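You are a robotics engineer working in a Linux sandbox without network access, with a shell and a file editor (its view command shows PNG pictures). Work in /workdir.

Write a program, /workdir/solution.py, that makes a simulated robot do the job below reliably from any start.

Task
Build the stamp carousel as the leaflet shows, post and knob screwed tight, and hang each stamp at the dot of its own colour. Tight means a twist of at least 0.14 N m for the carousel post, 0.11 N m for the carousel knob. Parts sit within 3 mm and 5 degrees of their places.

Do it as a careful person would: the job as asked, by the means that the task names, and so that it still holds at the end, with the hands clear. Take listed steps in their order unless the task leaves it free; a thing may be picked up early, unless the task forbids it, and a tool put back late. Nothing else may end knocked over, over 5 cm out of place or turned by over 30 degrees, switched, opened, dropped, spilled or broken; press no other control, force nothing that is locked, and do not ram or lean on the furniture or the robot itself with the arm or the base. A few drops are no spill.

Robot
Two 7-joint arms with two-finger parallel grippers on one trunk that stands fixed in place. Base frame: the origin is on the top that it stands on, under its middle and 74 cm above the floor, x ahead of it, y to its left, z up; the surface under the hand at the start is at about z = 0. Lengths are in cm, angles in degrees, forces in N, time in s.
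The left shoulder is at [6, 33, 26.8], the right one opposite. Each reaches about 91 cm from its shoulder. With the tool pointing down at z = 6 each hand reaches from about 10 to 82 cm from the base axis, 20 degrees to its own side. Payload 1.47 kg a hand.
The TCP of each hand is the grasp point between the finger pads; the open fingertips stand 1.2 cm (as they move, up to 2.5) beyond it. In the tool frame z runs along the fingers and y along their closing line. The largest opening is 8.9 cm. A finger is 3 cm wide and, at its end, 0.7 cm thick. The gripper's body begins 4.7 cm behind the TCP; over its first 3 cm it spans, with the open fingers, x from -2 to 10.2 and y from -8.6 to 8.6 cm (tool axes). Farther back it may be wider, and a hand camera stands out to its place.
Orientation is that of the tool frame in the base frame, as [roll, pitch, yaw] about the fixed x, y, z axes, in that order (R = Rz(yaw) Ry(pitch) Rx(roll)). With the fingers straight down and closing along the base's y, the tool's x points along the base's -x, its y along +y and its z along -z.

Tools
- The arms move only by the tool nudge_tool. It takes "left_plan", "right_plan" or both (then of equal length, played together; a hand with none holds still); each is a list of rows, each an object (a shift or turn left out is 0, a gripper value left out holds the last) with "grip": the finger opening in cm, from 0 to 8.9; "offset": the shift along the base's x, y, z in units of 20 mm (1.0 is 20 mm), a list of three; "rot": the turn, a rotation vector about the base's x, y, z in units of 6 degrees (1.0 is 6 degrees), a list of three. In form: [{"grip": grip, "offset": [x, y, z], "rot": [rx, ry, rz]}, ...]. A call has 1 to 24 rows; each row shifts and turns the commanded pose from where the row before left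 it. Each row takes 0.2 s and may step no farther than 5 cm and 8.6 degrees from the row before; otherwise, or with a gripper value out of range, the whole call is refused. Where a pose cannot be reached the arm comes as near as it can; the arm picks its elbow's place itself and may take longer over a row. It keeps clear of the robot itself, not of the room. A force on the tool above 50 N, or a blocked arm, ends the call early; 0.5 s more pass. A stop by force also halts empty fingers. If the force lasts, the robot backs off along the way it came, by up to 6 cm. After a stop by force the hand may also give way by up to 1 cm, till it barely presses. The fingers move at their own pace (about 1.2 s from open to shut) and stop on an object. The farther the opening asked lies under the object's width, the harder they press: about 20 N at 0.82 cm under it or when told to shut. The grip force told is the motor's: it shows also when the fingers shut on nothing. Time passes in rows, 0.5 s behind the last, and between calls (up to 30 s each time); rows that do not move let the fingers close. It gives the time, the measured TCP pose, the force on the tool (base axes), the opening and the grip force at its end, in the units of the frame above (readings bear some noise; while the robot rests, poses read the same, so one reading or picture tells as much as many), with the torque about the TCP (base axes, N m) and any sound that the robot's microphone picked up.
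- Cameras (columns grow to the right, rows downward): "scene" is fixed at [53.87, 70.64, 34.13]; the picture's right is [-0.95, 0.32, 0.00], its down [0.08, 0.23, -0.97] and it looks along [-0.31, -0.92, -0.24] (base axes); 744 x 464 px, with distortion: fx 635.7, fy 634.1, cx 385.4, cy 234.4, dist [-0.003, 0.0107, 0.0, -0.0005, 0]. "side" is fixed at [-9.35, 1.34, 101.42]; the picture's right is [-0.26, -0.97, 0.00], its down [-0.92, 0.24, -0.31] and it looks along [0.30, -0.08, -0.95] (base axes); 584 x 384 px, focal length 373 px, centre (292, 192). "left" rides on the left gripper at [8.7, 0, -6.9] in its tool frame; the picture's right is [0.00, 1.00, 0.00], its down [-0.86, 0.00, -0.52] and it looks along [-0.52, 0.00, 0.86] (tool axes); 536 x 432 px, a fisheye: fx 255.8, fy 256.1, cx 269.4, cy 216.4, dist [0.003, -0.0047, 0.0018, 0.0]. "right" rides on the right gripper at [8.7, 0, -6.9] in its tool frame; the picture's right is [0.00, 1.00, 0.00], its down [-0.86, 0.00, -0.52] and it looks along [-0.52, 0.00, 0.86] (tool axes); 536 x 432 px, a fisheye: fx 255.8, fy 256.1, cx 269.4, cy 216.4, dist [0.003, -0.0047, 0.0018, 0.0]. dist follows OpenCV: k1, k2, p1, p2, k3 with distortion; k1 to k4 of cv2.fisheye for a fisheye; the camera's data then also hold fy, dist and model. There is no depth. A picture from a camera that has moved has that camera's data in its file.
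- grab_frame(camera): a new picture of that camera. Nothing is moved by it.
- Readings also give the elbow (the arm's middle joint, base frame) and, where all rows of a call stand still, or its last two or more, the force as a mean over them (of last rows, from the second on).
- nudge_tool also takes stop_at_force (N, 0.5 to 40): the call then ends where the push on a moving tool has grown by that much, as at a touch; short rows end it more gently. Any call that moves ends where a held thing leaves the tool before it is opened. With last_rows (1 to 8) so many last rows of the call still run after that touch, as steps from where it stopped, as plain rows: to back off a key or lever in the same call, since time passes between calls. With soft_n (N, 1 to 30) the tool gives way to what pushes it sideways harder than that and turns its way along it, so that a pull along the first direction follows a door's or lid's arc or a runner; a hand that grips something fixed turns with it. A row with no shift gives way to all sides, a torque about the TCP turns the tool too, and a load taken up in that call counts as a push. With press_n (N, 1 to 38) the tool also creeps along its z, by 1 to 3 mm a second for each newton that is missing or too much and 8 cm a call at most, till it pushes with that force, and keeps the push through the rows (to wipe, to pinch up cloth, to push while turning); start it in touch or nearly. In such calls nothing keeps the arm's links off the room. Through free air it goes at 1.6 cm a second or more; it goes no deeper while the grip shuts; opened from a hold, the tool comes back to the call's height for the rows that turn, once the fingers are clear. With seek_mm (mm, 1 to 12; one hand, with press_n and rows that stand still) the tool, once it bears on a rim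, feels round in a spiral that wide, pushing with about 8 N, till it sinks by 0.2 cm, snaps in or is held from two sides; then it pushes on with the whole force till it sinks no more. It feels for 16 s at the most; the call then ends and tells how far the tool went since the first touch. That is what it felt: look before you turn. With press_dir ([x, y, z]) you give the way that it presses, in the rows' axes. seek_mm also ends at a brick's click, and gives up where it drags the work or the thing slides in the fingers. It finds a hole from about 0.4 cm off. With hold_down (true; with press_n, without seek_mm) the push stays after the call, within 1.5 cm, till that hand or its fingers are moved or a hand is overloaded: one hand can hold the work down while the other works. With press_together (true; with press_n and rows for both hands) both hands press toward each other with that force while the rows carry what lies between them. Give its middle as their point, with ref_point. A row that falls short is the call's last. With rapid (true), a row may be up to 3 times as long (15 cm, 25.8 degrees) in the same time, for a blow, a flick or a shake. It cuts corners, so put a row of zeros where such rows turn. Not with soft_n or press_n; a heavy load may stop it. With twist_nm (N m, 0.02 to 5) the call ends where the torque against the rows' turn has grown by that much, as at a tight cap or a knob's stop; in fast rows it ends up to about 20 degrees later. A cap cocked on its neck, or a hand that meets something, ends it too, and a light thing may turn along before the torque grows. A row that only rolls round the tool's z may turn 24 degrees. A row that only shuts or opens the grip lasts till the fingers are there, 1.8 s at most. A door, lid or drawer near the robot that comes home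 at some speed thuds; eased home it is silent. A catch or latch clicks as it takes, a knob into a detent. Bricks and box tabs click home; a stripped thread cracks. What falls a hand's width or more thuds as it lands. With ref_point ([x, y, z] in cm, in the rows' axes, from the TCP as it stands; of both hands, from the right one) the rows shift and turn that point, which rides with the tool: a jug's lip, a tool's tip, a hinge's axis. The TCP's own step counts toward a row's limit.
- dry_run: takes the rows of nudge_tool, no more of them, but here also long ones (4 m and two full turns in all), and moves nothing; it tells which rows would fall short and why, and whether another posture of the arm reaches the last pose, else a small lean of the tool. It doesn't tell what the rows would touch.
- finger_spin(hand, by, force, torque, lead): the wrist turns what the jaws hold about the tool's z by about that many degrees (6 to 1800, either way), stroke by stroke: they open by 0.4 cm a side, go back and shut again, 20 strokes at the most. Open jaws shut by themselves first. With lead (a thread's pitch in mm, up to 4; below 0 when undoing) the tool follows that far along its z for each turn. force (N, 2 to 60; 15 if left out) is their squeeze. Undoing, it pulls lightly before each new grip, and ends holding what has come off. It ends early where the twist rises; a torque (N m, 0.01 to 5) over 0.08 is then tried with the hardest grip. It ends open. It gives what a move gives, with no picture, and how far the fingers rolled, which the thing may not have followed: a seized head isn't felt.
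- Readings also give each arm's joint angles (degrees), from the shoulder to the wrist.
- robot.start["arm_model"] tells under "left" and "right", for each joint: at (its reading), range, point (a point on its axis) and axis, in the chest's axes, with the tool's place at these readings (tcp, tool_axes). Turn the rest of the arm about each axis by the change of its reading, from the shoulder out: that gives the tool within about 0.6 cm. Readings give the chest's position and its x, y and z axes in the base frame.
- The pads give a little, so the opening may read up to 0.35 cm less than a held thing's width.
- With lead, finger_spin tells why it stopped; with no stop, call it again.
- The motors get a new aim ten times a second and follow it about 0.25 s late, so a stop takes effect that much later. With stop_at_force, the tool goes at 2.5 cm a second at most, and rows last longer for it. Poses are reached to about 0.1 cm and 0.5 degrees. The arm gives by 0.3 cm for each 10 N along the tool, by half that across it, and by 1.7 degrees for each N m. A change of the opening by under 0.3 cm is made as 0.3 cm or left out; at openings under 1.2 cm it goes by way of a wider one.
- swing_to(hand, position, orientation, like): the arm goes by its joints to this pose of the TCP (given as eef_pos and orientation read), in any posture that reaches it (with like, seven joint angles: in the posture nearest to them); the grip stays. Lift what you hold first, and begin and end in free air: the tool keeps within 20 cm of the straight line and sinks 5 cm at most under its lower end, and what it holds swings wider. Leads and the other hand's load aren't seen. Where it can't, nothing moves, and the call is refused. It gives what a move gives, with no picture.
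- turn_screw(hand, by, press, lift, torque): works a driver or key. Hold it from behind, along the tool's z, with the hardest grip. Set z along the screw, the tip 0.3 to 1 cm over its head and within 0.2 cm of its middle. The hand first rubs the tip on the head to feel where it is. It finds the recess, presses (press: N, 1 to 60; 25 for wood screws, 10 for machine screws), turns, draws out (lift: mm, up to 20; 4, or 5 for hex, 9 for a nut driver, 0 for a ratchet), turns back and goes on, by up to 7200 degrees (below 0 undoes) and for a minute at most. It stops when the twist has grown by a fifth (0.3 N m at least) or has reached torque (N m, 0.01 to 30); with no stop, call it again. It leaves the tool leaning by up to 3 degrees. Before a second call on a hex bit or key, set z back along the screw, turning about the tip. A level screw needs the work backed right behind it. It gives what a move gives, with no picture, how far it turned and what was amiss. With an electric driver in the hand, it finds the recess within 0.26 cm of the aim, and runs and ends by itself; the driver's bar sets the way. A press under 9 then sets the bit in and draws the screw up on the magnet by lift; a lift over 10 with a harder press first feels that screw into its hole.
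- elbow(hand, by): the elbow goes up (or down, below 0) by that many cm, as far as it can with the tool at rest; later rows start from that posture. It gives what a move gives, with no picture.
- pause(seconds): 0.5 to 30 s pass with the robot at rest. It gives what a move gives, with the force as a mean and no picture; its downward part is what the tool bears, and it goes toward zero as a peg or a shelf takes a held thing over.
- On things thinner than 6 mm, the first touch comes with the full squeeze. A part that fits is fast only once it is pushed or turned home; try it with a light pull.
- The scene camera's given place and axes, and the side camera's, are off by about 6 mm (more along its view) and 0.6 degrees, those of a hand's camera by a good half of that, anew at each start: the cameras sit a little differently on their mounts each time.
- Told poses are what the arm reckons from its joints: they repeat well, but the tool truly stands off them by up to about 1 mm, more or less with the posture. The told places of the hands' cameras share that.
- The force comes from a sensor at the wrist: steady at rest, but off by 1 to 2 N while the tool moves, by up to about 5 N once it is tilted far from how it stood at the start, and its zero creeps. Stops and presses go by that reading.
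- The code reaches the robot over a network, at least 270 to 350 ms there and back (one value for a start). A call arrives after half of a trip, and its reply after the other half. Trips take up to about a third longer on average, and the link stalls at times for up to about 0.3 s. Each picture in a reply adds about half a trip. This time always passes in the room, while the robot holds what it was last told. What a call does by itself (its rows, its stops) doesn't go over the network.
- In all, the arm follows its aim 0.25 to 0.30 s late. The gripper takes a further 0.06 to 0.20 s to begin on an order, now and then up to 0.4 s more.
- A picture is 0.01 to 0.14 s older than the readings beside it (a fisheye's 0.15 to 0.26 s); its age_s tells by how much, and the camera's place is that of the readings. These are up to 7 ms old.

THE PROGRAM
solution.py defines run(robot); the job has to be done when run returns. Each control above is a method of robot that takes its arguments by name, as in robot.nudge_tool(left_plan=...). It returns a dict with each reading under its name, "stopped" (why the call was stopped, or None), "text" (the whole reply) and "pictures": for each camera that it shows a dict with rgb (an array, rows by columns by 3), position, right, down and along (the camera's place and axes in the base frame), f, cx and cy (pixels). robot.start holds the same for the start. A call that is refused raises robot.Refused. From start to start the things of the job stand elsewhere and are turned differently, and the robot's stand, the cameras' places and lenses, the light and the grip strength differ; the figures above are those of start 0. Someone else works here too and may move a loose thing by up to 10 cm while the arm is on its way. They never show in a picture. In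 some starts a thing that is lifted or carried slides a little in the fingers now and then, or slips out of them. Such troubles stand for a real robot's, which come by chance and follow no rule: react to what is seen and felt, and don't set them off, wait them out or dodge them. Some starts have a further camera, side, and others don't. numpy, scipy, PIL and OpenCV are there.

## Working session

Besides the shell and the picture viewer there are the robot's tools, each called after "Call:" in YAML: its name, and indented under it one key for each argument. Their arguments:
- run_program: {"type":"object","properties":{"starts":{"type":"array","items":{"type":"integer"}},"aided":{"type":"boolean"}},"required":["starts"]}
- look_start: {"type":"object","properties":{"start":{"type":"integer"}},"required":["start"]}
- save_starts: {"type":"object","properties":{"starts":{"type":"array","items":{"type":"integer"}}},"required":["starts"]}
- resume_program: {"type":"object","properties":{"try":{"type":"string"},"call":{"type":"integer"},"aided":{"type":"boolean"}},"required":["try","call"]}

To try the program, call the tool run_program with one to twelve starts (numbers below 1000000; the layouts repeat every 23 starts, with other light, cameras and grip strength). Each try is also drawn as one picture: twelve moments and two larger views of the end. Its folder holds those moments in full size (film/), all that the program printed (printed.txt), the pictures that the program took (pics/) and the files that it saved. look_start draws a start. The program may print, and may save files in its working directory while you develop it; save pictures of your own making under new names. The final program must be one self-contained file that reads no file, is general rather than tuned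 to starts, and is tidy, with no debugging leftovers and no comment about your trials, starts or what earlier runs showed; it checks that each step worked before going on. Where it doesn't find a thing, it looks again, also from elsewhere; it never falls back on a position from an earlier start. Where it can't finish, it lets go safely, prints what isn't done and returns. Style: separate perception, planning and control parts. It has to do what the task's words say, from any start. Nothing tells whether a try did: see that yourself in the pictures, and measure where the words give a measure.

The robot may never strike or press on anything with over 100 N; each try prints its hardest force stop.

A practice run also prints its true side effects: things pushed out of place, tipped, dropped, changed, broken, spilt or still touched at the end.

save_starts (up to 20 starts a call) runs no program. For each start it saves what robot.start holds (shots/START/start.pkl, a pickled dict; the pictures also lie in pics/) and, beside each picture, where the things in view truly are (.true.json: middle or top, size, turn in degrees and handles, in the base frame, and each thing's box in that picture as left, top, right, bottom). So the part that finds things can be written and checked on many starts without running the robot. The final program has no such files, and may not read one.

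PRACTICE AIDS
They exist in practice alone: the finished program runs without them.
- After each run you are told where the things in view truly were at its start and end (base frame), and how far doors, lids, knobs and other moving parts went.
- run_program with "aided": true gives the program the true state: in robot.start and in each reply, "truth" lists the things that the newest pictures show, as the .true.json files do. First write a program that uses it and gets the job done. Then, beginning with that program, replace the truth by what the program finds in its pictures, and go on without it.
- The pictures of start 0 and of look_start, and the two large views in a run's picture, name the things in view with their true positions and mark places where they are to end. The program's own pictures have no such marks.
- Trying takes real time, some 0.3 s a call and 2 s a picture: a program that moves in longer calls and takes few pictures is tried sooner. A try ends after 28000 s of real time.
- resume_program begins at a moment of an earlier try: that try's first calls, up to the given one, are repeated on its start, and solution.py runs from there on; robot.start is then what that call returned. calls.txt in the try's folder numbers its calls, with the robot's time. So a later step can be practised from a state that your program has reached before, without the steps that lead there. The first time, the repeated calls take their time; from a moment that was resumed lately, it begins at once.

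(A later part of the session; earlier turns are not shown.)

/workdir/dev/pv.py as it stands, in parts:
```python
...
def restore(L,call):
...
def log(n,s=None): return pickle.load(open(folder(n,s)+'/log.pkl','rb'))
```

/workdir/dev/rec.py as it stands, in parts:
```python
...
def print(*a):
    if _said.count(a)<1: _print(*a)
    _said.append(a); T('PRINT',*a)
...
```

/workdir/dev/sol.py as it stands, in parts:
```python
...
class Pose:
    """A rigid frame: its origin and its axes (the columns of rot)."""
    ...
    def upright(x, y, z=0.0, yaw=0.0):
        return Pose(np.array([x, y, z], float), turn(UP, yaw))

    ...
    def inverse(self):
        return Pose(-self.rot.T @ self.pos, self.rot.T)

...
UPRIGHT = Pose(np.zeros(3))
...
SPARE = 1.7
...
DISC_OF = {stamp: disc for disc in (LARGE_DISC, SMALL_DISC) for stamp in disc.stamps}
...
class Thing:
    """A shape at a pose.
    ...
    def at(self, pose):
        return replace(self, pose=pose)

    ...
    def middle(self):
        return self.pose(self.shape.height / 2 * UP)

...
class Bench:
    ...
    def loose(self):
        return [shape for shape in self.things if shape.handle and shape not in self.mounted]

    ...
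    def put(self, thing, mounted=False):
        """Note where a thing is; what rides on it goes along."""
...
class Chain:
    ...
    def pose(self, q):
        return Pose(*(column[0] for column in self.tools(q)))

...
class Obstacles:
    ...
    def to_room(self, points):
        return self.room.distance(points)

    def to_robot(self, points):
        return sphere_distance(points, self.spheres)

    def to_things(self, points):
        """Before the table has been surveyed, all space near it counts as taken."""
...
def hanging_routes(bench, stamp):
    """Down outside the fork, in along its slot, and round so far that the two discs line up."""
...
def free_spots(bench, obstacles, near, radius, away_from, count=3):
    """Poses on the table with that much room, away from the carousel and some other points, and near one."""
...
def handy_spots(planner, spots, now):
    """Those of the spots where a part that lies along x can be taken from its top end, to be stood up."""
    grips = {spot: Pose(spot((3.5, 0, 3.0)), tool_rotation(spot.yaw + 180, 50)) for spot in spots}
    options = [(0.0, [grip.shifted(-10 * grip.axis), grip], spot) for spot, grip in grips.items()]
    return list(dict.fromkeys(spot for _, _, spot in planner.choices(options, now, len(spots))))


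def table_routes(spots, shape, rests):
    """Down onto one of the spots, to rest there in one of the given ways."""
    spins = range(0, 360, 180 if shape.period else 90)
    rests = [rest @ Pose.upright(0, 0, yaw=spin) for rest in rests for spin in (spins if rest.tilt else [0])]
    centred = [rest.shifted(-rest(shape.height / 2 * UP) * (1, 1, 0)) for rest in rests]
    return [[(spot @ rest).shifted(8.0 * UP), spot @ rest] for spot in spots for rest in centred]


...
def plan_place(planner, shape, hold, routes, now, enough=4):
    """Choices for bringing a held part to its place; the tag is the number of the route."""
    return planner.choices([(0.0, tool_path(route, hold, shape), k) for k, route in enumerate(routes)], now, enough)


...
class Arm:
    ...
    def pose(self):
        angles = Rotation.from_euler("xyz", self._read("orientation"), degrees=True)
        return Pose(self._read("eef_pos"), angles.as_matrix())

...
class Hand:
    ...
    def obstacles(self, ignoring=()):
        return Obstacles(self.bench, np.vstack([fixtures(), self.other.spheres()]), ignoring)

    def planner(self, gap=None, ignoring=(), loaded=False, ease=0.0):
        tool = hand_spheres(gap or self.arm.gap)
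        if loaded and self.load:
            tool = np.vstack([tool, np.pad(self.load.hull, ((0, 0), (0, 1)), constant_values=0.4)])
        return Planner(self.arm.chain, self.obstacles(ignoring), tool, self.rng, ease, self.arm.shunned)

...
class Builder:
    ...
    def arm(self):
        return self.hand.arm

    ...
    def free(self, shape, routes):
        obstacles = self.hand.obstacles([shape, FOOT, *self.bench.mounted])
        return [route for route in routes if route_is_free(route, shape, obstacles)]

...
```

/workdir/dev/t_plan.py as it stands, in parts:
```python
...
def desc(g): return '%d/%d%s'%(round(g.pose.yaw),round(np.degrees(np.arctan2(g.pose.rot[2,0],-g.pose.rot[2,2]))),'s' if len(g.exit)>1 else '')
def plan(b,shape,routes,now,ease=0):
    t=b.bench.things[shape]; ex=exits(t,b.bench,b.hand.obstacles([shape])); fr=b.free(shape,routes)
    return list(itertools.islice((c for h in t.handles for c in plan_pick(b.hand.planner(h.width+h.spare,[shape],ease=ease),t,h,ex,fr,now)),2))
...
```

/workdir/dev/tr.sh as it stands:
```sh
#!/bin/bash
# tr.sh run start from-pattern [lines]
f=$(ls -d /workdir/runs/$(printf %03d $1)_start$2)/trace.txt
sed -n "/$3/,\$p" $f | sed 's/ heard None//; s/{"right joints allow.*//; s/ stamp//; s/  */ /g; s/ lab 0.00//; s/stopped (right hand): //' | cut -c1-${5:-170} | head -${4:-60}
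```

```bash
cd /workdir/dev; cat > t_lie.py <<'E'
from t_plan import *
rng=np.random.default_rng(int(sys.argv[1]))
for a in sys.argv[2:]:
    n,s,call=map(int,a.split('/')); b=restore(log(n,s),call); B=b.bench
    for trial in range(3):
        sh=rng.choice([x for x in B.loose() if x in DISC_OF and DISC_OF[x] in B.mounted]); old=B.things[sh]
        for _ in range(100):
            t=Thing(sh,Pose.upright(*old.middle[:2],0,rng.uniform(0,360))@sh.falls[rng.integers(2)]@Pose.upright(0,0,yaw=180*rng.integers(2)))
            ob=b.hand.obstacles([sh])
            if min(ob.to_things(t.hull).min(),ob.to_room(t.hull).min(),ob.to_robot(t.hull).min())>0: break
        B.put(t); out=[]; t0=time.time()
        for step in range(5):
            t=B.things[sh]; out.append('(%d,%d y%d t%d)'%(*t.middle[:2],t.pose.yaw,t.pose.tilt))
            ch=plan(b,sh,hanging_routes(B,sh),b.arm.joints)
            if ch: out.append('HUNG '+desc(ch[0][2])); break
            for ease,(rests,size) in itertools.product((0,.7),[([UPRIGHT],sh.radius),(sh.falls,sh.height/2+1)]):
                spots=free_spots(B,b.hand.obstacles([sh]),t.middle*(1,1,0),max(size,2.5),())
                if rests is sh.falls and not ease: spots=handy_spots(b.hand.planner(sh.handle.width+SPARE,[sh]),spots,b.arm.joints)
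                R=b.free(sh,table_routes(spots,sh,rests)); ch=plan(b,sh,R,b.arm.joints,ease)
                if ch:
                    g=ch[0][2]; c=plan_place(b.hand.planner(g.opening,[sh],ease=.4),sh,g.pose.inverse(),R,ch[0][1])
                    out.append(desc(g)+' e%.1f'%ease); B.put(t.at(R[c[0][2]][-1])); break
            else: out.append('STUCK'); break
        print(a,sh.name[:5],' '.join(out),'%.0fs'%(time.time()-t0),flush=True); B.put(old)
E
python3 t_lie.py 1 34/41/273 34/25/200 34/26/200 34/35/200 > /tmp/a1 2>&1 & python3 t_lie.py 2 34/27/540 34/31/200 34/33/150 34/39/350; wait; cat /tmp/a1
```

```text
34/27/540 pink  (26,-46 y107 t88) 15/60 e0.0 (26,-45 y180 t0) HUNG -165/0 4s
34/27/540 pink  (29,-47 y-146 t88) 0/-45 e0.0 (34,-41 y0 t0) HUNG 180/0 5s
34/27/540 pink  (28,-46 y-22 t95) 90/60 e0.0 (22,-51 y89 t0) HUNG 0/0 5s
34/31/200 blue  (20,-11 y-81 t88) 180/45 e0.0 (38,10 y-45 t0) HUNG -165/0 4s
34/31/200 white (16,-37 y-35 t100) -75/-60 e0.0 (38,10 y-135 t100) 90/60 e0.0 (30,6 y89 t0) HUNG 15/0 7s
34/31/200 green (25,-34 y-29 t100) 90/135 e0.0 (38,10 y44 t100) -90/60 e0.0 (28,-32 y-90 t0) HUNG -165/0 10s
34/33/150 white (8,-24 y-101 t100) STUCK 3s
34/33/150 black (22,16 y140 t88) -15/75 e0.0 (36,23 y135 t0) HUNG 15/0 4s
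34/33/150 green (27,-22 y3 t88) 15/135s e0.0 (36,13 y134 t88) HUNG 0/-45 4s
34/39/350 purpl (26,-51 y9 t100) 90/105 e0.0 (26,-48 y135 t100) 90/-45 e0.0 (40,-4 y-135 t0) HUNG -165/0 9s
34/39/350 purpl (22,-48 y79 t100) 90/-120 e0.0 (26,-48 y-45 t100) -90/-45 e0.0 (40,-4 y45 t0) HUNG -15/0 10s
34/39/350 black (26,-16 y38 t88) -15/45 e0.0 (38,3 y135 t0) HUNG 165/0 4s
34/41/273 purpl (15,-10 y72 t100) -90/90 e0.0 (36,17 y44 t100) -90/60 e0.0 (36,17 y-135 t0) HUNG -165/0 9s
34/41/273 orang (24,7 y-18 t88) 180/-75 e0.0 (36,17 y-45 t88) 180/-45 e0.0 (36,17 y-45 t0) HUNG 0/0 7s
34/41/273 yello (7,11 y-62 t88) -15/75 e0.0 (36,17 y135 t0) HUNG 15/0 4s
34/25/200 green (19,-15 y-178 t100) -105/120 e0.0 (36,19 y-135 t100) 90/60 e0.0 (36,19 y45 t0) HUNG 0/0 8s
34/25/200 black (28,15 y173 t88) 0/-45 e0.0 (34,17 y-45 t0) HUNG -15/0 4s
34/25/200 yello (18,15 y80 t88) 180/60 e0.0 (36,17 y-45 t0) HUNG 15/0 4s
34/26/200 yello (16,6 y57 t88) 0/75 e0.0 (16,-8 y-90 t0) HUNG 90/-20 6s
34/26/200 yello (11,3 y-174 t88) -180/120s e0.0 (38,-4 y-45 t88) 0/45 e0.0 (38,-4 y-45 t0) HUNG 90/-20 10s
34/26/200 green (21,-46 y9 t100) -105/75 e0.0 (38,-4 y-135 t0) HUNG -165/0 4s
34/35/200 red s (23,12 y-29 t88) 0/60 e0.0 (42,0 y-45 t0) HUNG 15/0 4s
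34/35/200 black (26,7 y-104 t100) 105/-90 e0.0 (40,2 y-135 t100) -90/60 e0.0 (34,8 y-135 t0) HUNG 165/0 9s
34/35/200 blue  (32,-35 y140 t100) 75/75 e0.0 (24,-47 y135 t0) HUNG 0/0 4s
```

Call:
run_program:
  starts: [24,41,30,34,38,40,42,43,44,45]
  aided: true

```text
start 24: the program ran to its end; ended at 1407 s after 597 calls; force stops 0; side effects: none; picture: runs/035_start24/film.png
truly, at the start (base frame, cm): carousel foot middle [31.1, -3.7, 1.4], turned -89.0 degrees; spacer tube middle [43.9, -8.7, 3.1], turned 58.0 degrees; large fork disc middle [40.5, 18.1, 1.1], turned -93.0 degrees; black knob stamp middle [27.9, 16.6, 3.4], turned -80.0 degrees; yellow knob stamp middle [16.9, 21.1, 3.4], turned 117.0 degrees; blue knob stamp middle [23.1, -15.9, 3.4], turned -93.0 degrees; orange knob stamp middle [14.7, -3.5, 3.4], turned -25.0 degrees; white knob stamp middle [6.5, -22.9, 3.4], turned 131.0 degrees; green knob stamp middle [29.0, -14.3, 3.4], turned -79.0 degrees; purple knob stamp middle [15.1, -10.8, 3.4], turned -44.0 degrees; red knob stamp middle [22.6, 24.9, 3.4], turned 76.0 degrees; small fork disc middle [44.6, -22.7, 1.1], turned 94.0 degrees; pink knob stamp middle [32.8, -20.5, 3.1], turned 123.0 degrees; teal knob stamp middle [17.6, 4.1, 3.1], turned -54.0 degrees; brown knob stamp middle [21.8, -29.2, 3.1], turned -129.0 degrees; grey knob stamp middle [9.7, 9.7, 3.1], turned -51.0 degrees
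truly, at the end (base frame, cm): carousel foot middle [31.1, -3.6, 1.4], turned -92.0 degrees; spacer tube middle [31.1, -3.6, 12.9], turned 35.0 degrees; large fork disc middle [31.1, -3.6, 8.7], turned -122.0 degrees; black knob stamp middle [25.7, -0.1, 6.7], turned -122.0 degrees; yellow knob stamp middle [24.8, -5.0, 6.7], turned -77.0 degrees; blue knob stamp middle [27.6, -9.1, 6.7], turned -33.0 degrees; orange knob stamp middle [32.6, -10.0, 6.7], turned 13.0 degrees; white knob stamp middle [36.4, -7.1, 6.7], turned 59.0 degrees; green knob stamp middle [37.4, -2.2, 6.7], turned 103.0 degrees; purple knob stamp middle [34.5, 1.8, 6.7], turned 149.0 degrees; red knob stamp middle [29.6, 2.8, 6.7], turned -167.0 degrees; small fork disc middle [31.1, -3.6, 17.1], turned -122.0 degrees; pink knob stamp middle [27.3, -1.3, 15.4], turned -122.0 degrees; teal knob stamp middle [28.7, -7.4, 15.4], turned -32.0 degrees; brown knob stamp middle [34.9, -6.1, 15.4], turned 56.0 degrees; grey knob stamp middle [33.4, 0.2, 15.4], turned 147.0 degrees
Trying to hang the white stamp: the white stamp met something on its way in.
Trying to hang the pink stamp: the pink stamp hangs off its place.
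The carousel is built and all stamps hang.

start 41: the program ran to its end; ended at 2029 s after 837 calls; force stops 0; side effects: none; picture: runs/035_start41/film.png
truly, at the start (base frame, cm): carousel foot middle [30.3, -2.1, 1.4], turned -86.0 degrees; spacer tube middle [16.3, 8.9, 3.1], turned 79.0 degrees; large fork disc middle [37.7, 15.8, 1.1], turned -86.0 degrees; black knob stamp middle [25.1, 20.7, 3.4], turned -64.0 degrees; yellow knob stamp middle [6.2, 14.6, 3.4], turned -47.0 degrees; blue knob stamp middle [24.7, -16.6, 3.4], turned 8.0 degrees; orange knob stamp middle [21.0, 8.2, 3.4], turned 127.0 degrees; white knob stamp middle [21.5, -27.9, 3.4], turned -7.0 degrees; green knob stamp middle [31.1, -12.2, 3.4], turned 44.0 degrees; purple knob stamp middle [12.3, -9.2, 3.4], turned 142.0 degrees; red knob stamp middle [31.5, 27.4, 3.4], turned 174.0 degrees; small fork disc middle [49.0, -27.8, 1.1], turned 57.0 degrees; pink knob stamp middle [4.8, -13.7, 3.1], turned -60.0 degrees; teal knob stamp middle [26.3, 10.0, 3.1], turned 138.0 degrees; brown knob stamp middle [22.8, -22.8, 3.1], turned -116.0 degrees; grey knob stamp middle [9.7, 5.8, 3.1], turned -113.0 degrees
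truly, at the end (base frame, cm): carousel foot middle [30.3, -2.2, 1.4], turned -87.0 degrees; spacer tube middle [16.3, 8.9, 3.1], turned 79.0 degrees; large fork disc middle [30.4, -2.2, 8.7], turned -101.0 degrees; black knob stamp middle [23.9, -1.0, 6.7], turned -101.0 degrees; yellow knob stamp middle [25.0, -5.9, 6.7], turned -56.0 degrees; blue knob stamp middle [29.0, -8.7, 6.7], turned -10.0 degrees; orange knob stamp middle [34.0, -7.6, 6.7], turned 34.0 degrees; white knob stamp middle [30.1, 10.2, 1.6], turned 65.0 degrees; green knob stamp middle [35.8, 1.4, 6.7], turned 123.0 degrees; purple knob stamp middle [31.6, 4.4, 6.7], turned 168.0 degrees; red knob stamp middle [26.8, 3.2, 6.7], turned -146.0 degrees; small fork disc middle [49.0, -27.8, 1.1], turned 57.0 degrees; pink knob stamp middle [4.8, -13.7, 3.1], turned -60.0 degrees; teal knob stamp middle [26.3, 10.0, 3.1], turned 138.0 degrees; brown knob stamp middle [22.8, -22.8, 3.1], turned -116.0 degrees; grey knob stamp middle [9.7, 5.8, 3.1], turned -113.0 degrees
Trying to hang the white stamp: the part slipped out of the fingers.
Trying to hang the white stamp: the white stamp is no longer in its place.
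Trying to hang the white stamp: the arm has no free way there.
Trying to hang the white stamp: the white stamp is nowhere to be seen.
Trying to hang the green stamp: the green stamp hangs off its place.
Stopping: not all stamps would go to their places.
Not done: spacer not in place, small disc not in place, knob not in place, white stamp not in place, teal stamp not in place, brown stamp not in place, grey stamp not in place, pink stamp not in place, knob not tight.

start 30: the program ran to its end; ended at 1739 s after 754 calls; force stops 0; side effects: none; picture: runs/035_start30/film.png
truly, at the start (base frame, cm): carousel foot middle [31.1, -24.7, 1.4], turned -91.0 degrees; spacer tube middle [21.1, -16.9, 3.1], turned 14.0 degrees; large fork disc middle [41.5, -4.0, 1.1], turned -93.0 degrees; black knob stamp middle [27.7, -1.8, 3.4], turned -116.0 degrees; yellow knob stamp middle [10.9, 0.5, 3.4], turned -98.0 degrees; blue knob stamp middle [30.4, -34.5, 3.4], turned -92.0 degrees; orange knob stamp middle [8.9, -21.4, 3.4], turned -154.0 degrees; white knob stamp middle [11.2, -45.5, 3.4], turned -83.0 degrees; green knob stamp middle [27.7, -46.4, 3.4], turned -84.0 degrees; purple knob stamp middle [21.7, -35.3, 3.4], turned 61.0 degrees; red knob stamp middle [19.3, -4.9, 3.4], turned -82.0 degrees; small fork disc middle [40.1, -43.5, 1.1], turned 1.0 degrees; pink knob stamp middle [25.5, -40.9, 3.1], turned 7.0 degrees; teal knob stamp middle [16.5, -15.0, 3.1], turned 31.0 degrees; brown knob stamp middle [21.0, -50.9, 3.1], turned -116.0 degrees; grey knob stamp middle [28.4, 4.4, 3.1], turned 40.0 degrees
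truly, at the end (base frame, cm): carousel foot middle [31.1, -24.7, 1.4], turned -93.0 degrees; spacer tube middle [31.1, -24.7, 12.9], turned 12.0 degrees; large fork disc middle [31.1, -24.7, 8.7], turned -123.0 degrees; black knob stamp middle [25.7, -21.2, 6.7], turned -123.0 degrees; yellow knob stamp middle [24.8, -26.0, 6.7], turned -79.0 degrees; blue knob stamp middle [27.6, -30.3, 6.7], turned -32.0 degrees; orange knob stamp middle [32.5, -31.0, 6.7], turned 12.0 degrees; white knob stamp middle [36.5, -28.2, 6.7], turned 57.0 degrees; green knob stamp middle [37.6, -23.4, 6.7], turned 102.0 degrees; purple knob stamp middle [34.6, -19.2, 6.7], turned 148.0 degrees; red knob stamp middle [29.7, -18.4, 6.7], turned -169.0 degrees; small fork disc middle [31.1, -24.7, 17.1], turned -123.0 degrees; pink knob stamp middle [27.2, -22.1, 15.4], turned -124.0 degrees; teal knob stamp middle [28.7, -28.5, 15.4], turned -35.0 degrees; brown knob stamp middle [35.0, -27.2, 15.4], turned 56.0 degrees; grey knob stamp middle [33.6, -21.0, 15.4], turned 146.0 degrees
Trying to hang the black stamp: the part slipped out of the fingers.
Trying to put the small disc on: the part slipped out of the fingers.
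Trying to hang the brown stamp: the part slipped out of the fingers.
Trying to hang the brown stamp: the arm has no free way there.
The carousel is built and all stamps hang.

start 34: the program ran to its end; ended at 1729 s after 792 calls; force stops 0; side effects: none; picture: runs/035_start34/film.png
truly, at the start (base frame, cm): carousel foot middle [28.8, -32.9, 1.4], turned -95.0 degrees; spacer tube middle [24.6, -42.8, 3.1], turned 116.0 degrees; large fork disc middle [41.8, -13.8, 1.1], turned -91.0 degrees; black knob stamp middle [27.0, -7.8, 3.4], turned -162.0 degrees; yellow knob stamp middle [14.0, -18.5, 3.4], turned -93.0 degrees; blue knob stamp middle [39.6, -43.7, 3.4], turned -71.0 degrees; orange knob stamp middle [13.7, -24.4, 3.4], turned 109.0 degrees; white knob stamp middle [7.3, -55.7, 3.4], turned 70.0 degrees; green knob stamp middle [26.7, -57.1, 3.4], turned -59.0 degrees; purple knob stamp middle [13.1, -42.1, 3.4], turned -41.0 degrees; red knob stamp middle [42.6, -0.7, 3.4], turned -59.0 degrees; small fork disc middle [43.9, -57.6, 1.1], turned 72.0 degrees; pink knob stamp middle [19.4, -48.8, 3.1], turned -170.0 degrees; teal knob stamp middle [28.1, -21.5, 3.1], turned -79.0 degrees; brown knob stamp middle [24.6, -63.5, 3.1], turned 163.0 degrees; grey knob stamp middle [24.4, -14.3, 3.1], turned -113.0 degrees
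truly, at the end (base frame, cm): carousel foot middle [28.8, -32.2, 1.4], turned -94.0 degrees; spacer tube middle [28.8, -32.3, 12.9], turned 72.0 degrees; large fork disc middle [28.8, -32.3, 8.7], turned -161.0 degrees; black knob stamp middle [26.7, -26.2, 6.7], turned -162.0 degrees; yellow knob stamp middle [23.0, -29.3, 6.7], turned -116.0 degrees; blue knob stamp middle [22.6, -34.4, 6.7], turned -71.0 degrees; orange knob stamp middle [25.9, -38.3, 6.7], turned -28.0 degrees; white knob stamp middle [30.9, -38.5, 6.7], turned 17.0 degrees; green knob stamp middle [34.6, -35.2, 6.7], turned 63.0 degrees; purple knob stamp middle [35.0, -30.3, 6.7], turned 109.0 degrees; red knob stamp middle [31.7, -26.5, 6.7], turned 153.0 degrees; small fork disc middle [28.8, -32.2, 17.1], turned -161.0 degrees; pink knob stamp middle [27.4, -28.0, 15.4], turned -162.0 degrees; teal knob stamp middle [24.6, -33.7, 15.4], turned -71.0 degrees; brown knob stamp middle [30.3, -36.6, 15.4], turned 18.0 degrees; grey knob stamp middle [33.0, -30.8, 15.4], turned 108.0 degrees
Trying to put the post on: the post does not go down to its seat.
Trying to put the small disc on: the fingers did not find the small disc.
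The carousel is built and all stamps hang.

start 38: the program ran to its end; ended at 2827 s after 1243 calls; force stops 0; side effects: none; picture: runs/035_start38/film.png
truly, at the start (base frame, cm): carousel foot middle [29.5, -51.0, 1.4], turned -93.0 degrees; spacer tube middle [39.7, -47.1, 3.1], turned 118.0 degrees; large fork disc middle [40.4, -26.7, 1.1], turned -92.0 degrees; black knob stamp middle [22.1, -29.4, 3.4], turned -54.0 degrees; yellow knob stamp middle [16.9, -16.1, 3.4], turned 126.0 degrees; blue knob stamp middle [27.5, -61.9, 3.4], turned 41.0 degrees; orange knob stamp middle [8.1, -46.7, 3.4], turned 57.0 degrees; white knob stamp middle [9.4, -76.6, 3.4], turned 112.0 degrees; green knob stamp middle [27.5, -70.2, 3.4], turned 45.0 degrees; purple knob stamp middle [12.6, -55.7, 3.4], turned 57.0 degrees; red knob stamp middle [25.3, -18.3, 3.4], turned -97.0 degrees; small fork disc middle [39.7, -65.7, 1.1], turned 173.0 degrees; pink knob stamp middle [10.3, -67.4, 3.1], turned -116.0 degrees; teal knob stamp middle [19.1, -50.2, 3.1], turned -37.0 degrees; brown knob stamp middle [26.3, -85.5, 3.1], turned 8.0 degrees; grey knob stamp middle [15.7, -25.1, 3.1], turned -23.0 degrees
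truly, at the end (base frame, cm): carousel foot middle [29.3, -50.9, 1.4], turned -90.0 degrees; spacer tube middle [29.3, -50.9, 12.9], turned 141.0 degrees; large fork disc middle [29.3, -50.9, 8.7], turned -120.0 degrees; black knob stamp middle [23.8, -47.7, 6.7], turned -121.0 degrees; yellow knob stamp middle [23.1, -52.7, 6.7], turned -75.0 degrees; blue knob stamp middle [26.0, -56.7, 6.7], turned -32.0 degrees; orange knob stamp middle [31.1, -57.2, 6.7], turned 19.0 degrees; white knob stamp middle [35.0, -54.1, 6.7], turned 58.0 degrees; green knob stamp middle [35.5, -49.2, 6.7], turned 104.0 degrees; purple knob stamp middle [32.7, -45.2, 6.7], turned 167.0 degrees; red knob stamp middle [36.1, -23.5, 3.4], turned 90.0 degrees; small fork disc middle [29.3, -50.9, 17.1], turned -120.0 degrees; pink knob stamp middle [29.1, -39.3, 1.1], turned 97.0 degrees; teal knob stamp middle [27.0, -54.8, 15.4], turned -31.0 degrees; brown knob stamp middle [33.3, -53.2, 15.4], turned 59.0 degrees; grey knob stamp middle [31.6, -47.1, 15.4], turned 152.0 degrees
Trying to make room round the foot: the part slipped out of the fingers.
Trying to hang the grey stamp: the carousel is no longer in its place.
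Trying to hang the grey stamp: the part slipped out of the fingers.
Trying to hang the grey stamp: the grey stamp hangs off its place.
Trying to hang the red stamp: the arm has no free way there.
Trying to hang the pink stamp: the pink stamp is nowhere to be seen.
Trying to hang the red stamp: the part slipped out of the fingers.
Trying to hang the red stamp: the fingers did not find the pink stamp.
Stopping: not all stamps would go to their places.
Not done: purple stamp not in place, red stamp not in place, pink stamp not in place.

start 40: the program ran to its end; ended at 1273 s after 534 calls; force stops 0; side effects: none; picture: runs/035_start40/film.png
truly, at the start (base frame, cm): carousel foot middle [36.4, -16.1, 1.4], turned -97.0 degrees; spacer tube middle [51.0, -19.1, 4.3], turned 170.0 degrees; large fork disc middle [43.5, 2.6, 1.1], turned -87.0 degrees; black knob stamp middle [23.9, -0.4, 3.4], turned -98.0 degrees; yellow knob stamp middle [17.8, 10.7, 3.4], turned 3.0 degrees; blue knob stamp middle [40.9, -30.3, 3.4], turned -47.0 degrees; orange knob stamp middle [23.6, -10.1, 3.4], turned -132.0 degrees; white knob stamp middle [14.2, -42.4, 3.4], turned -117.0 degrees; green knob stamp middle [35.5, -30.1, 3.4], turned 100.0 degrees; purple knob stamp middle [20.3, -27.2, 3.4], turned -120.0 degrees; red knob stamp middle [26.3, 7.9, 3.4], turned -90.0 degrees; small fork disc middle [47.2, -44.0, 1.1], turned -10.0 degrees; pink knob stamp middle [29.0, -48.6, 3.1], turned 14.0 degrees; teal knob stamp middle [31.5, -1.3, 3.1], turned -115.0 degrees; brown knob stamp middle [23.9, -51.6, 3.1], turned 2.0 degrees; grey knob stamp middle [14.0, 1.1, 3.1], turned -124.0 degrees
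truly, at the end (base frame, cm): carousel foot middle [36.4, -16.1, 1.4], turned -97.0 degrees; spacer tube middle [36.4, -16.1, 12.9], turned 149.0 degrees; large fork disc middle [36.4, -16.1, 8.7], turned -83.0 degrees; black knob stamp middle [29.9, -16.9, 6.7], turned -84.0 degrees; yellow knob stamp middle [32.4, -21.2, 6.7], turned -38.0 degrees; blue knob stamp middle [37.2, -22.6, 6.7], turned 7.0 degrees; orange knob stamp middle [41.6, -20.3, 6.7], turned 52.0 degrees; white knob stamp middle [42.8, -15.3, 6.7], turned 95.0 degrees; green knob stamp middle [40.5, -11.1, 6.7], turned 142.0 degrees; purple knob stamp middle [35.7, -9.6, 6.7], turned -173.0 degrees; red knob stamp middle [31.4, -12.1, 6.7], turned -128.0 degrees; small fork disc middle [36.4, -16.1, 17.1], turned -84.0 degrees; pink knob stamp middle [31.9, -16.7, 15.4], turned -84.0 degrees; teal knob stamp middle [36.9, -20.8, 15.4], turned 6.0 degrees; brown knob stamp middle [41.0, -15.7, 15.4], turned 98.0 degrees; grey knob stamp middle [35.9, -11.7, 15.4], turned -175.0 degrees
Trying to hang the white stamp: the arm has no free way there.
The carousel is built and all stamps hang.

start 42: the program ran to its end; ended at 1468 s after 623 calls; force stops 0; side effects: none; picture: runs/035_start42/film.png
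truly, at the start (base frame, cm): carousel foot middle [31.5, -24.8, 1.4], turned -83.0 degrees; spacer tube middle [49.9, -29.1, 3.1], turned -150.0 degrees; large fork disc middle [38.6, -3.9, 1.1], turned -85.0 degrees; black knob stamp middle [25.2, -7.2, 3.4], turned 93.0 degrees; yellow knob stamp middle [5.2, -9.1, 3.4], turned 33.0 degrees; blue knob stamp middle [33.0, -35.6, 3.4], turned 77.0 degrees; orange knob stamp middle [16.0, -29.2, 3.4], turned 138.0 degrees; white knob stamp middle [15.2, -45.7, 3.4], turned -143.0 degrees; green knob stamp middle [26.0, -48.1, 3.4], turned 124.0 degrees; purple knob stamp middle [27.5, -41.7, 3.4], turned -50.0 degrees; red knob stamp middle [11.1, -1.6, 3.4], turned -175.0 degrees; small fork disc middle [41.3, -47.0, 1.1], turned -5.0 degrees; pink knob stamp middle [21.1, -54.6, 3.1], turned 39.0 degrees; teal knob stamp middle [20.4, -17.2, 3.1], turned -59.0 degrees; brown knob stamp middle [39.1, -57.9, 3.1], turned -90.0 degrees; grey knob stamp middle [18.0, 1.1, 3.1], turned -162.0 degrees
truly, at the end (base frame, cm): carousel foot middle [31.5, -24.7, 1.4], turned -85.0 degrees; spacer tube middle [31.5, -24.7, 12.9], turned -149.0 degrees; large fork disc middle [31.5, -24.7, 8.7], turned -82.0 degrees; black knob stamp middle [25.1, -25.6, 6.7], turned -81.0 degrees; yellow knob stamp middle [27.7, -29.9, 6.7], turned -37.0 degrees; blue knob stamp middle [32.5, -31.2, 6.7], turned 8.0 degrees; orange knob stamp middle [36.7, -28.6, 6.7], turned 53.0 degrees; white knob stamp middle [38.0, -23.7, 6.7], turned 97.0 degrees; green knob stamp middle [35.4, -19.6, 6.7], turned 143.0 degrees; purple knob stamp middle [30.6, -18.2, 6.7], turned -172.0 degrees; red knob stamp middle [26.4, -20.9, 6.7],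 turned -127.0 degrees; small fork disc middle [31.5, -24.7, 17.1], turned -82.0 degrees; pink knob stamp middle [27.1, -25.3, 15.4], turned -82.0 degrees; teal knob stamp middle [32.1, -29.1, 15.4], turned 8.0 degrees; brown knob stamp middle [36.1, -24.2, 15.4], turned 99.0 degrees; grey knob stamp middle [31.0, -20.2, 15.4], turned -173.0 degrees
Trying to hang the orange stamp: the arm has no free way there.
Trying to hang the orange stamp: the orange stamp hangs off its place.
Trying to hang the teal stamp: the teal stamp hangs off its place.
The carousel is built and all stamps hang.

start 43: the program ran to its end; ended at 1496 s after 604 calls; force stops 0; side effects: none; picture: runs/035_start43/film.png
truly, at the start (base frame, cm): carousel foot middle [33.7, -29.3, 1.4], turned -82.0 degrees; spacer tube middle [44.8, -27.9, 3.1], turned 72.0 degrees; large fork disc middle [41.1, -10.6, 1.1], turned -81.0 degrees; black knob stamp middle [28.0, -10.2, 3.4], turned -136.0 degrees; yellow knob stamp middle [10.4, -5.8, 3.4], turned 105.0 degrees; blue knob stamp middle [29.5, -41.7, 3.4], turned 170.0 degrees; orange knob stamp middle [19.9, -26.4, 3.4], turned 10.0 degrees; white knob stamp middle [19.9, -59.2, 3.4], turned 35.0 degrees; green knob stamp middle [30.6, -55.6, 3.4], turned 147.0 degrees; purple knob stamp middle [15.0, -47.8, 3.4], turned -72.0 degrees; red knob stamp middle [16.3, -5.3, 3.4], turned -3.0 degrees; small fork disc middle [46.6, -51.6, 1.1], turned -121.0 degrees; pink knob stamp middle [23.0, -42.6, 3.1], turned -119.0 degrees; teal knob stamp middle [27.2, -20.1, 3.1], turned -53.0 degrees; brown knob stamp middle [34.2, -61.3, 3.1], turned 4.0 degrees; grey knob stamp middle [4.4, -20.6, 3.1], turned 69.0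 degrees
truly, at the end (base frame, cm): carousel foot middle [33.7, -29.2, 1.4], turned -89.0 degrees; spacer tube middle [33.7, -29.3, 12.9], turned 64.0 degrees; large fork disc middle [33.6, -29.2, 8.7], turned -104.0 degrees; black knob stamp middle [27.3, -27.6, 6.7], turned -104.0 degrees; yellow knob stamp middle [28.0, -32.5, 6.7], turned -58.0 degrees; blue knob stamp middle [32.1, -35.5, 6.7], turned -14.0 degrees; orange knob stamp middle [37.0, -34.8, 6.7], turned 31.0 degrees; white knob stamp middle [39.9, -30.8, 6.7], turned 76.0 degrees; green knob stamp middle [39.2, -25.9, 6.7], turned 121.0 degrees; purple knob stamp middle [35.2, -23.0, 6.7], turned 165.0 degrees; red knob stamp middle [30.3, -23.7, 6.7], turned -149.0 degrees; small fork disc middle [33.7, -29.3, 17.1], turned -103.0 degrees; pink knob stamp middle [29.4, -28.2, 15.4], turned -103.0 degrees; teal knob stamp middle [32.6, -33.6, 15.4], turned -14.0 degrees; brown knob stamp middle [38.0, -30.3, 15.4], turned 76.0 degrees; grey knob stamp middle [34.8, -24.9, 15.4], turned 166.0 degrees
The carousel is built and all stamps hang.

start 44: the program ran to its end; ended at 1626 s after 678 calls; force stops 0; side effects: none; picture: runs/035_start44/film.png
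truly, at the start (base frame, cm): carousel foot middle [37.1, -41.3, 1.4], turned -81.0 degrees; spacer tube middle [24.9, -37.1, 3.1], turned -174.0 degrees; large fork disc middle [42.4, -22.8, 1.1], turned -73.0 degrees; black knob stamp middle [28.7, -18.6, 3.4], turned -114.0 degrees; yellow knob stamp middle [12.6, -6.2, 3.4], turned 116.0 degrees; blue knob stamp middle [24.8, -45.0, 3.4], turned 33.0 degrees; orange knob stamp middle [23.4, -28.5, 3.4], turned 67.0 degrees; white knob stamp middle [12.1, -60.8, 3.4], turned -139.0 degrees; green knob stamp middle [28.7, -50.8, 3.4], turned -79.0 degrees; purple knob stamp middle [14.1, -41.7, 3.4], turned 2.0 degrees; red knob stamp middle [37.4, -8.6, 3.4], turned 65.0 degrees; small fork disc middle [47.9, -61.5, 1.1], turned -88.0 degrees; pink knob stamp middle [28.0, -61.3, 3.1], turned -178.0 degrees; teal knob stamp middle [29.3, -30.2, 3.1], turned -77.0 degrees; brown knob stamp middle [36.4, -66.9, 3.1], turned 178.0 degrees; grey knob stamp middle [14.1, -22.7, 3.1], turned 101.0 degrees
truly, at the end (base frame, cm): carousel foot middle [38.1, -40.2, 1.4], turned -72.0 degrees; spacer tube middle [38.1, -40.2, 12.9], turned -134.0 degrees; large fork disc middle [38.1, -40.2, 8.7], turned -89.0 degrees; black knob stamp middle [31.7, -40.4, 6.7], turned -89.0 degrees; yellow knob stamp middle [33.6, -44.9, 6.7], turned -44.0 degrees; blue knob stamp middle [38.1, -46.9, 6.7], turned 1.0 degrees; orange knob stamp middle [42.8, -44.8, 6.7], turned 47.0 degrees; white knob stamp middle [44.5, -40.2, 6.7], turned 91.0 degrees; green knob stamp middle [42.6, -35.6, 6.7], turned 136.0 degrees; purple knob stamp middle [38.0, -33.7, 6.7], turned -179.0 degrees; red knob stamp middle [33.5, -35.7,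 6.7], turned -134.0 degrees; small fork disc middle [38.1, -40.2, 17.1], turned -88.0 degrees; pink knob stamp middle [33.6, -40.3, 15.4], turned -90.0 degrees; teal knob stamp middle [38.1, -44.7, 15.4], turned 2.0 degrees; brown knob stamp middle [42.6, -40.0, 15.4], turned 91.0 degrees; grey knob stamp middle [38.0, -35.7, 15.4], turned -179.0 degrees
Trying to put the large disc on: the fingers did not find the large disc.
Trying to hang the purple stamp: the purple stamp met something on its way in.
Trying to hang the yellow stamp: the yellow stamp hangs off its place.
Trying to hang the blue stamp: the arm has no free way there.
The carousel is built and all stamps hang.

start 45: the program ran to its end; ended at 765 s after 334 calls; force stops 0; side effects: none; picture: runs/035_start45/film.png
truly, at the start (base frame, cm): carousel foot middle [31.1, -7.9, 1.4], turned -87.0 degrees; spacer tube middle [23.0, -35.5, 3.1], turned -128.0 degrees; large fork disc middle [38.2, 11.7, 1.1], turned -86.0 degrees; black knob stamp middle [25.8, 10.4, 3.4], turned -176.0 degrees; yellow knob stamp middle [14.3, 15.5, 3.4], turned -163.0 degrees; blue knob stamp middle [30.7, -20.3, 3.4], turned 166.0 degrees; orange knob stamp middle [19.5, 5.1, 3.4], turned -148.0 degrees; white knob stamp middle [29.0, -29.4, 3.4], turned -96.0 degrees; green knob stamp middle [30.6, -36.2, 3.4], turned 60.0 degrees; purple knob stamp middle [14.1, -20.3, 3.4], turned 58.0 degrees; red knob stamp middle [16.7, 21.3, 3.4], turned -89.0 degrees; small fork disc middle [41.1, -37.8, 1.1], turned 86.0 degrees; pink knob stamp middle [22.5, -30.2, 3.1], turned -164.0 degrees; teal knob stamp middle [26.7, 1.1, 3.1], turned -89.0 degrees; brown knob stamp middle [30.6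, -41.7, 3.1], turned 0.0 degrees; grey knob stamp middle [20.7, 15.0, 3.1], turned -42.0 degrees
truly, at the end (base frame, cm): carousel foot middle [31.1, -7.9, 1.4], turned -88.0 degrees; spacer tube middle [23.0, -35.5, 3.1], turned -128.0 degrees; large fork disc middle [31.1, -7.9, 8.7], turned -100.0 degrees; black knob stamp middle [24.6, -6.7, 6.7], turned -101.0 degrees; yellow knob stamp middle [25.8, -11.6, 6.7], turned -55.0 degrees; blue knob stamp middle [30.0, -14.3, 6.7], turned -10.0 degrees; orange knob stamp middle [34.8, -13.3, 6.7], turned 36.0 degrees; white knob stamp middle [37.4, -9.0, 6.7], turned 79.0 degrees; green knob stamp middle [36.6, -4.2, 6.7], turned 124.0 degrees; purple knob stamp middle [32.2, -1.5, 6.7], turned 170.0 degrees; red knob stamp middle [27.4, -2.6, 6.7], turned -145.0 degrees; small fork disc middle [41.1, -37.8, 1.1], turned 86.0 degrees; pink knob stamp middle [22.5, -30.2, 3.1], turned -164.0 degrees; teal knob stamp middle [26.1, 20.8, 3.1], turned -45.0 degrees; brown knob stamp middle [30.6, -41.7, 3.1], turned 0.0 degrees; grey knob stamp middle [20.7, 15.0, 3.1], turned -42.0 degrees
Trying to put the spacer on: the spacer can't be moved to a free spot.
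Stopping: could not put the spacer on.
Not done: spacer not in place, small disc not in place, knob not in place, teal stamp not in place, brown stamp not in place, grey stamp not in place, pink stamp not in place, knob not tight.
```

```bash
cd /workdir; (cd dev; python3 judge.py 35 | sed 's/ked for//g' | cut -c1-200); dev/tr.sh 35 45 "put the spacer on" 12; echo; dev/tr.sh 35 41 "hang the white" 400 200 | grep -E "white|PRINT" | head -24
```

```text
035_start24 0.22 white 2 brown discs 0 wrench ['0.144', '0.095', '0.181'] ['rss 373'] spins [(523, ''), (345, '')] set()
035_start30 0.20 pink  2 teal  discs 0 wrench ['0.155', '0.208'] ['rss 411'] spins [(509, ''), (332, '')] set()
035_start34 0.17 orang 2 orang discs 0 wrench ['0.082', '0.151', '0.229'] ['rss 373'] spins [(569, ''), (353, '')] set()
035_start38 22.76 red s 143 pink  discs 0 wrench ['0.204'] ['rss 649'] spins [(500, ''), (348, '')] set()
035_start40 0.23 teal  2 white discs -1 wrench ['0.221'] ['rss 372'] spins [(537, ''), (380, '')] set()
035_start41 52.48 grey  117 pink  discs 158 wrench ['0.113', '0.168', '0.118', '0.136', '0.182'] ['rss 662'] spins [(583, '')] set()
035_start42 0.19 brown 1 white discs 0 wrench ['0.165', '0.177', '0.300'] ['rss 372'] spins [(522, ''), (366, '')] set()
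035_start43 0.12 teal  1 yello discs 1 wrench ['0.137', '0.171', '0.314'] ['rss 373'] spins [(535, ''), (693, ''), (848, ''), (635, '')] set()
035_start44 0.23 blue  2 pink  discs 1 wrench ['0.159', '0.232'] ['rss 377'] spins [(500, ''), (339, '')] set()
035_start45 60.71 grey  139 teal  discs -174 wrench ['0.240'] ['rss 373'] spins [(509, '')] set()
[331] ===== put the spacer on cpu 72 clock 751.3
[331] work with left
[332] work with right
[333] PRINT Trying to put the spacer on: the spacer can't be moved to a free spot.
[333] PRINT Stopping: could not put the spacer on.
[333] ===== put a part down cpu 77 clock 759.1
[333] ===== take the hand away cpu 77 clock 759.1
[334] PRINT Not done: spacer not in place, small disc not in place, knob not in place, teal not in place, brown stamp not in place, grey stamp not in place, pink stamp no
[334] cpu 77 s, calls 334, rss 373

[208] ===== hang the white cpu 49 clock 525.7
[212] refit white True d [-0.08 -0.04 -0. ] yaw 1.4 tilt 0.0 sup 0.62 paint 0.58 lab 1.24
[212] take white [ 21.41 -27.92 0. ] y-96.7 t0.0 side 75 lean -20 w 2.2 exit 1
[216] PRINT Trying to hang the white: the part slipped out of the fingers.
[244] stock: missing [] lying ['white'] changed [('white stamp', '[ 18.28 -26.31 2.23] y-126.2 t102.7')] leaflet 51.1
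[250] refit white False d [0. 0. 0.] yaw 0.0 tilt 102.7 sup 0.53 paint 0.22 lab 1.11
[254] refit white False d [0. 0. 0.] yaw 0.0 tilt 102.7 sup 0.53 paint 0.38 lab 1.11
[254] PRINT Trying to hang the white: the white stamp is no longer in its place.
[283] stock: missing [] lying ['white'] changed [] leaflet 51.1
[290] refit white True d [0. 0.01 0. ] yaw -0.7 tilt 102.7 sup 0.64 paint 1.08 lab 2.34
[290] take white [ 18.28 -26.3 2.23] y-126.6 t102.7 side 105 lean 135 w 2.2 exit 1
[300] inhand white d [0.02 0.05 0.02] [ 0.14 1.21 -0.55] sup 0.69
[302] release white off [-0.04 -0.02 0.11] F [0.5 0.1 0. ]
[303] PRINT Trying to hang the white: the arm has no free way there.
[308] refit white True d [ 0.04 -0.07 -0. ] yaw -0.7 tilt 100.8 sup 0.58 paint 0.82 lab 2.34
[308] take white [33.73 19.49 2.2 ] y44.3 t100.8 side -90 lean 60 w 2.2 exit 1
[314] PRINT Trying to hang the white: the part slipped out of the fingers.
[341] stock: missing ['white'] lying [] changed [] leaflet 51.1
[370] stock: missing ['white'] lying [] changed [] leaflet 51.1
[398] stock: missing ['white'] lying [] changed [] leaflet 51.1
[425] stock: missing ['white'] lying [] changed [] leaflet 51.1
[454] stock: missing ['white'] lying [] changed [] leaflet 51.1
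[482] stock: missing ['white'] lying [] changed [] leaflet 51.1
[482] PRINT Trying to hang the white: the white stamp is nowhere to be seen.
```

```bash
cd /workdir; dev/tr.sh 35 38 "hang the teal" 200 210 | grep -vE "mounted (blue|white|green|black|yellow|teal|brown)|refit (large|small)|force on the tool changed" | head -60
```

```text
[475] ===== hang the teal cpu 96 clock 1202.0
[480] refit teal True d [0.12 0.01 0. ] yaw -3.9 tilt 0.0 sup 0.72 paint 0.93 lab 1.24
[480] take teal [ 22.12 -77.49 0. ] y-93.9 t0.0 side 165 lean 0 w 2.2 exit 1
[487] inhand teal d [-0. 0.03 -0.06] [-0. -0.73 0.44] sup 0.69
[491] release teal off [ 0.05 -0.06 -0.01] F [0.4 0.3 1.1]
[495] ===== hang the grey cpu 97 clock 1241.3
[499] refit grey True d [-0.02 0.04 0. ] yaw 2.7 tilt 0.0 sup 0.51 paint 1.08 lab 0.61
[499] take grey [ 15.76 -24.99 0. ] y-111.7 t0.0 side 0 lean 40 w 2.2 exit 1
[504] REFUSED swing_to it found no way there; nothing moved
[508] inhand grey d [-0.02 0.05 0.02] [-0.87 -0.48 0.95] sup 0.62
[511] inhand grey d [ 0.02 0.03 -0.02] [-0.37 -0. 0.38] sup 0.72
[512] PRINT Trying to hang the grey: the carousel is no longer in its place.
[515] inhand grey d [-0.05 0.04 0.05] [-4.45 -1.96 5.19] sup 0.63
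[518] inhand grey d [ 0.11 0.03 -0.11] [-2.63 -0.75 2.9 ] sup 0.66
[521] inhand grey d [ 0.04 0.03 -0.04] [-0.28 -0.52 0.34] sup 0.63
[524] inhand grey d [-0.1 0.03 0.1 ] [-1.32 0.99 1.33] sup 0.57
[525] ~ swing_to the held thing left the tool; the commanded pose heard thud [24.57, -27.52, 26.49] [0.3, -0.2, 0.3] {'head pan, tilt': [-51.8, 61.0]}
[525] PRINT Trying to hang the grey: the part slipped out of the fingers.
[552] stock: missing [] lying ['grey'] changed [('grey stamp', '[ 36.17 -39.83 0.95] y177.6 t88.0')] leaflet 50.0
[557] refit grey True d [-0.15 0.01 -0. ] yaw -0.5 tilt 88.0 sup 0.71 paint 0.67 lab 3.13
[557] take grey [ 36.02 -39.81 0.95] y177.1 t88.0 side 180 lean 60 w 3.0 exit 1
[565] inhand grey d [ 0.02 -0.04 -0.01] [-3.42 1.47 1.71] sup 0.48
[569] release grey off [-0.03 -0.11 0.07] F [ 0.2 -0.2 0.2]
[573] mounted grey True rel [-0.09 0.01 0. ] [-0.14 0.74 4.01] sup 0.56 paint 0.98
[580] mounted grey True rel [-0.07 -0. 0.01] [-0.13 1.29 4.89] sup 0.58 paint 0.85
[580] PRINT Trying to hang the grey: the grey stamp hangs off its place.
[585] mounted grey True rel [-0.05 0.01 0.01] [-0.67 -0.01 4.98] sup 0.50 paint 1.06
[585] take grey [ 32.26 -47.46 12.36] y58.2 t0.8 side 0 lean 0 w 2.2 exit 3
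[594] inhand grey d [-0. 0.03 -0.03] [-0.09 0.16 -0.13] sup 0.65
[597] inhand grey d [-0. -0.01 0.06] [ 0.1 -0.69 -0.5 ] sup 0.70
[602] release grey off [ 0.04 0.02 -0.02] F [ 0.2 -0.6 0.7]
[606] mounted grey True rel [ 0. -0. -0.] [-0.08 -1.87 0.36] sup 0.53 paint 1.02
[606] ===== hang the brown cpu 129 clock 1478.0
[610] refit brown True d [-0.04 0.01 0. ] yaw -0.1 tilt 0.0 sup 0.66 paint 1.03 lab 3.65
[610] take brown [ 26.37 -85.56 0. ] y-82.5 t0.0 side 165 lean -40 w 2.2 exit 1
[618] inhand brown d [-0.04 0.02 -0.05] [0.13 1.74 0.22] sup 0.59
[621] inhand brown d [-0.04 0.03 -0.04] [-1.02 -2.2 -0.77] sup 0.58
[626] release brown off [-0.04 0. 0.07] F [ 0.2 -0.5 0.5]
[630] ===== hang the pink cpu 130 clock 1518.9
[634] refit pink True d [-0.04 -0.02 0. ] yaw -0.0 tilt 0.0 sup 0.71 paint 0.94 lab 1.02
[634] take pink [ 10.28 -67.41 0. ] y154.3 t0.0 side 180 lean 0 w 2.2 exit 1
[642] inhand pink d [-0. 0. -0.02] [ 0.09 -0.49 0.33] sup 0.69
[646] release pink off [-0.11 -0.04 0.05] F [ 0.2 -0.4 0.6]
[650] mounted pink True rel [0.07 0.06 0. ] [-0.1 -0.09 -3.03] sup 0.69 paint 0.67
[650] ===== inspect the discs cpu 132 clock 1554.2
[674] mounted pink True rel [-0.03 0.13 0.02] [0.22 0.2 0.03] sup 0.69 paint 0.71
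[674] mounted grey True rel [ 0.02 -0. 0.02] [-0.15 0.34 0.31] sup 0.65 paint 0.75
[674] mounted red True rel [-0.01 0.05 0.04] [ 0.14 0.18 -24.22] sup 0.61 paint 0.75
[674] mounted purple True rel [ 0.06 -0.1 0.01] [ 0.66 0.03 -0.89] sup 0.69 paint 0.83
[674] mounted orange True rel [0.04 0.06 0. ] [-0.14 0.37 0.32] sup 0.62 paint 0.79
[674] ===== hang the red cpu 137 clock 1589.8
[682] mounted red True rel [-0.14 0.23 0.02] [ -0.21 0.44 -23.81] sup 0.69 paint 0.91
[682] take red [ 28.38 -44.75 3.37] y75.2 t0.4 side -15 lean -55 w 2.2 exit 3
[692] inhand red d [ 0.05 -0.03 0.03] [-0.41 0.65 -0.55] sup 0.49
[694] release red off [-0.06 -0.02 0.15] F [ 0. -0.6 0.7]
[695] PRINT Trying to hang the red: the arm has no free way there.
[699] refit red True d [-0.07 0.25 0. ] yaw -3.4 tilt 0.0 sup 0.70 paint 1.03 lab 1.24
[699] take red [ 35.93 -31.25 0. ] y86.6 t0.0 side 180 lean 0 w 2.2 exit 1
[706] inhand red d [ 0. 0.02 -0.11] [-0.08 -0.03 -0.53] sup 0.70
[708] release red off [0.02 0.05 0.09] F [ 0.4 -0.4 0.6]
```

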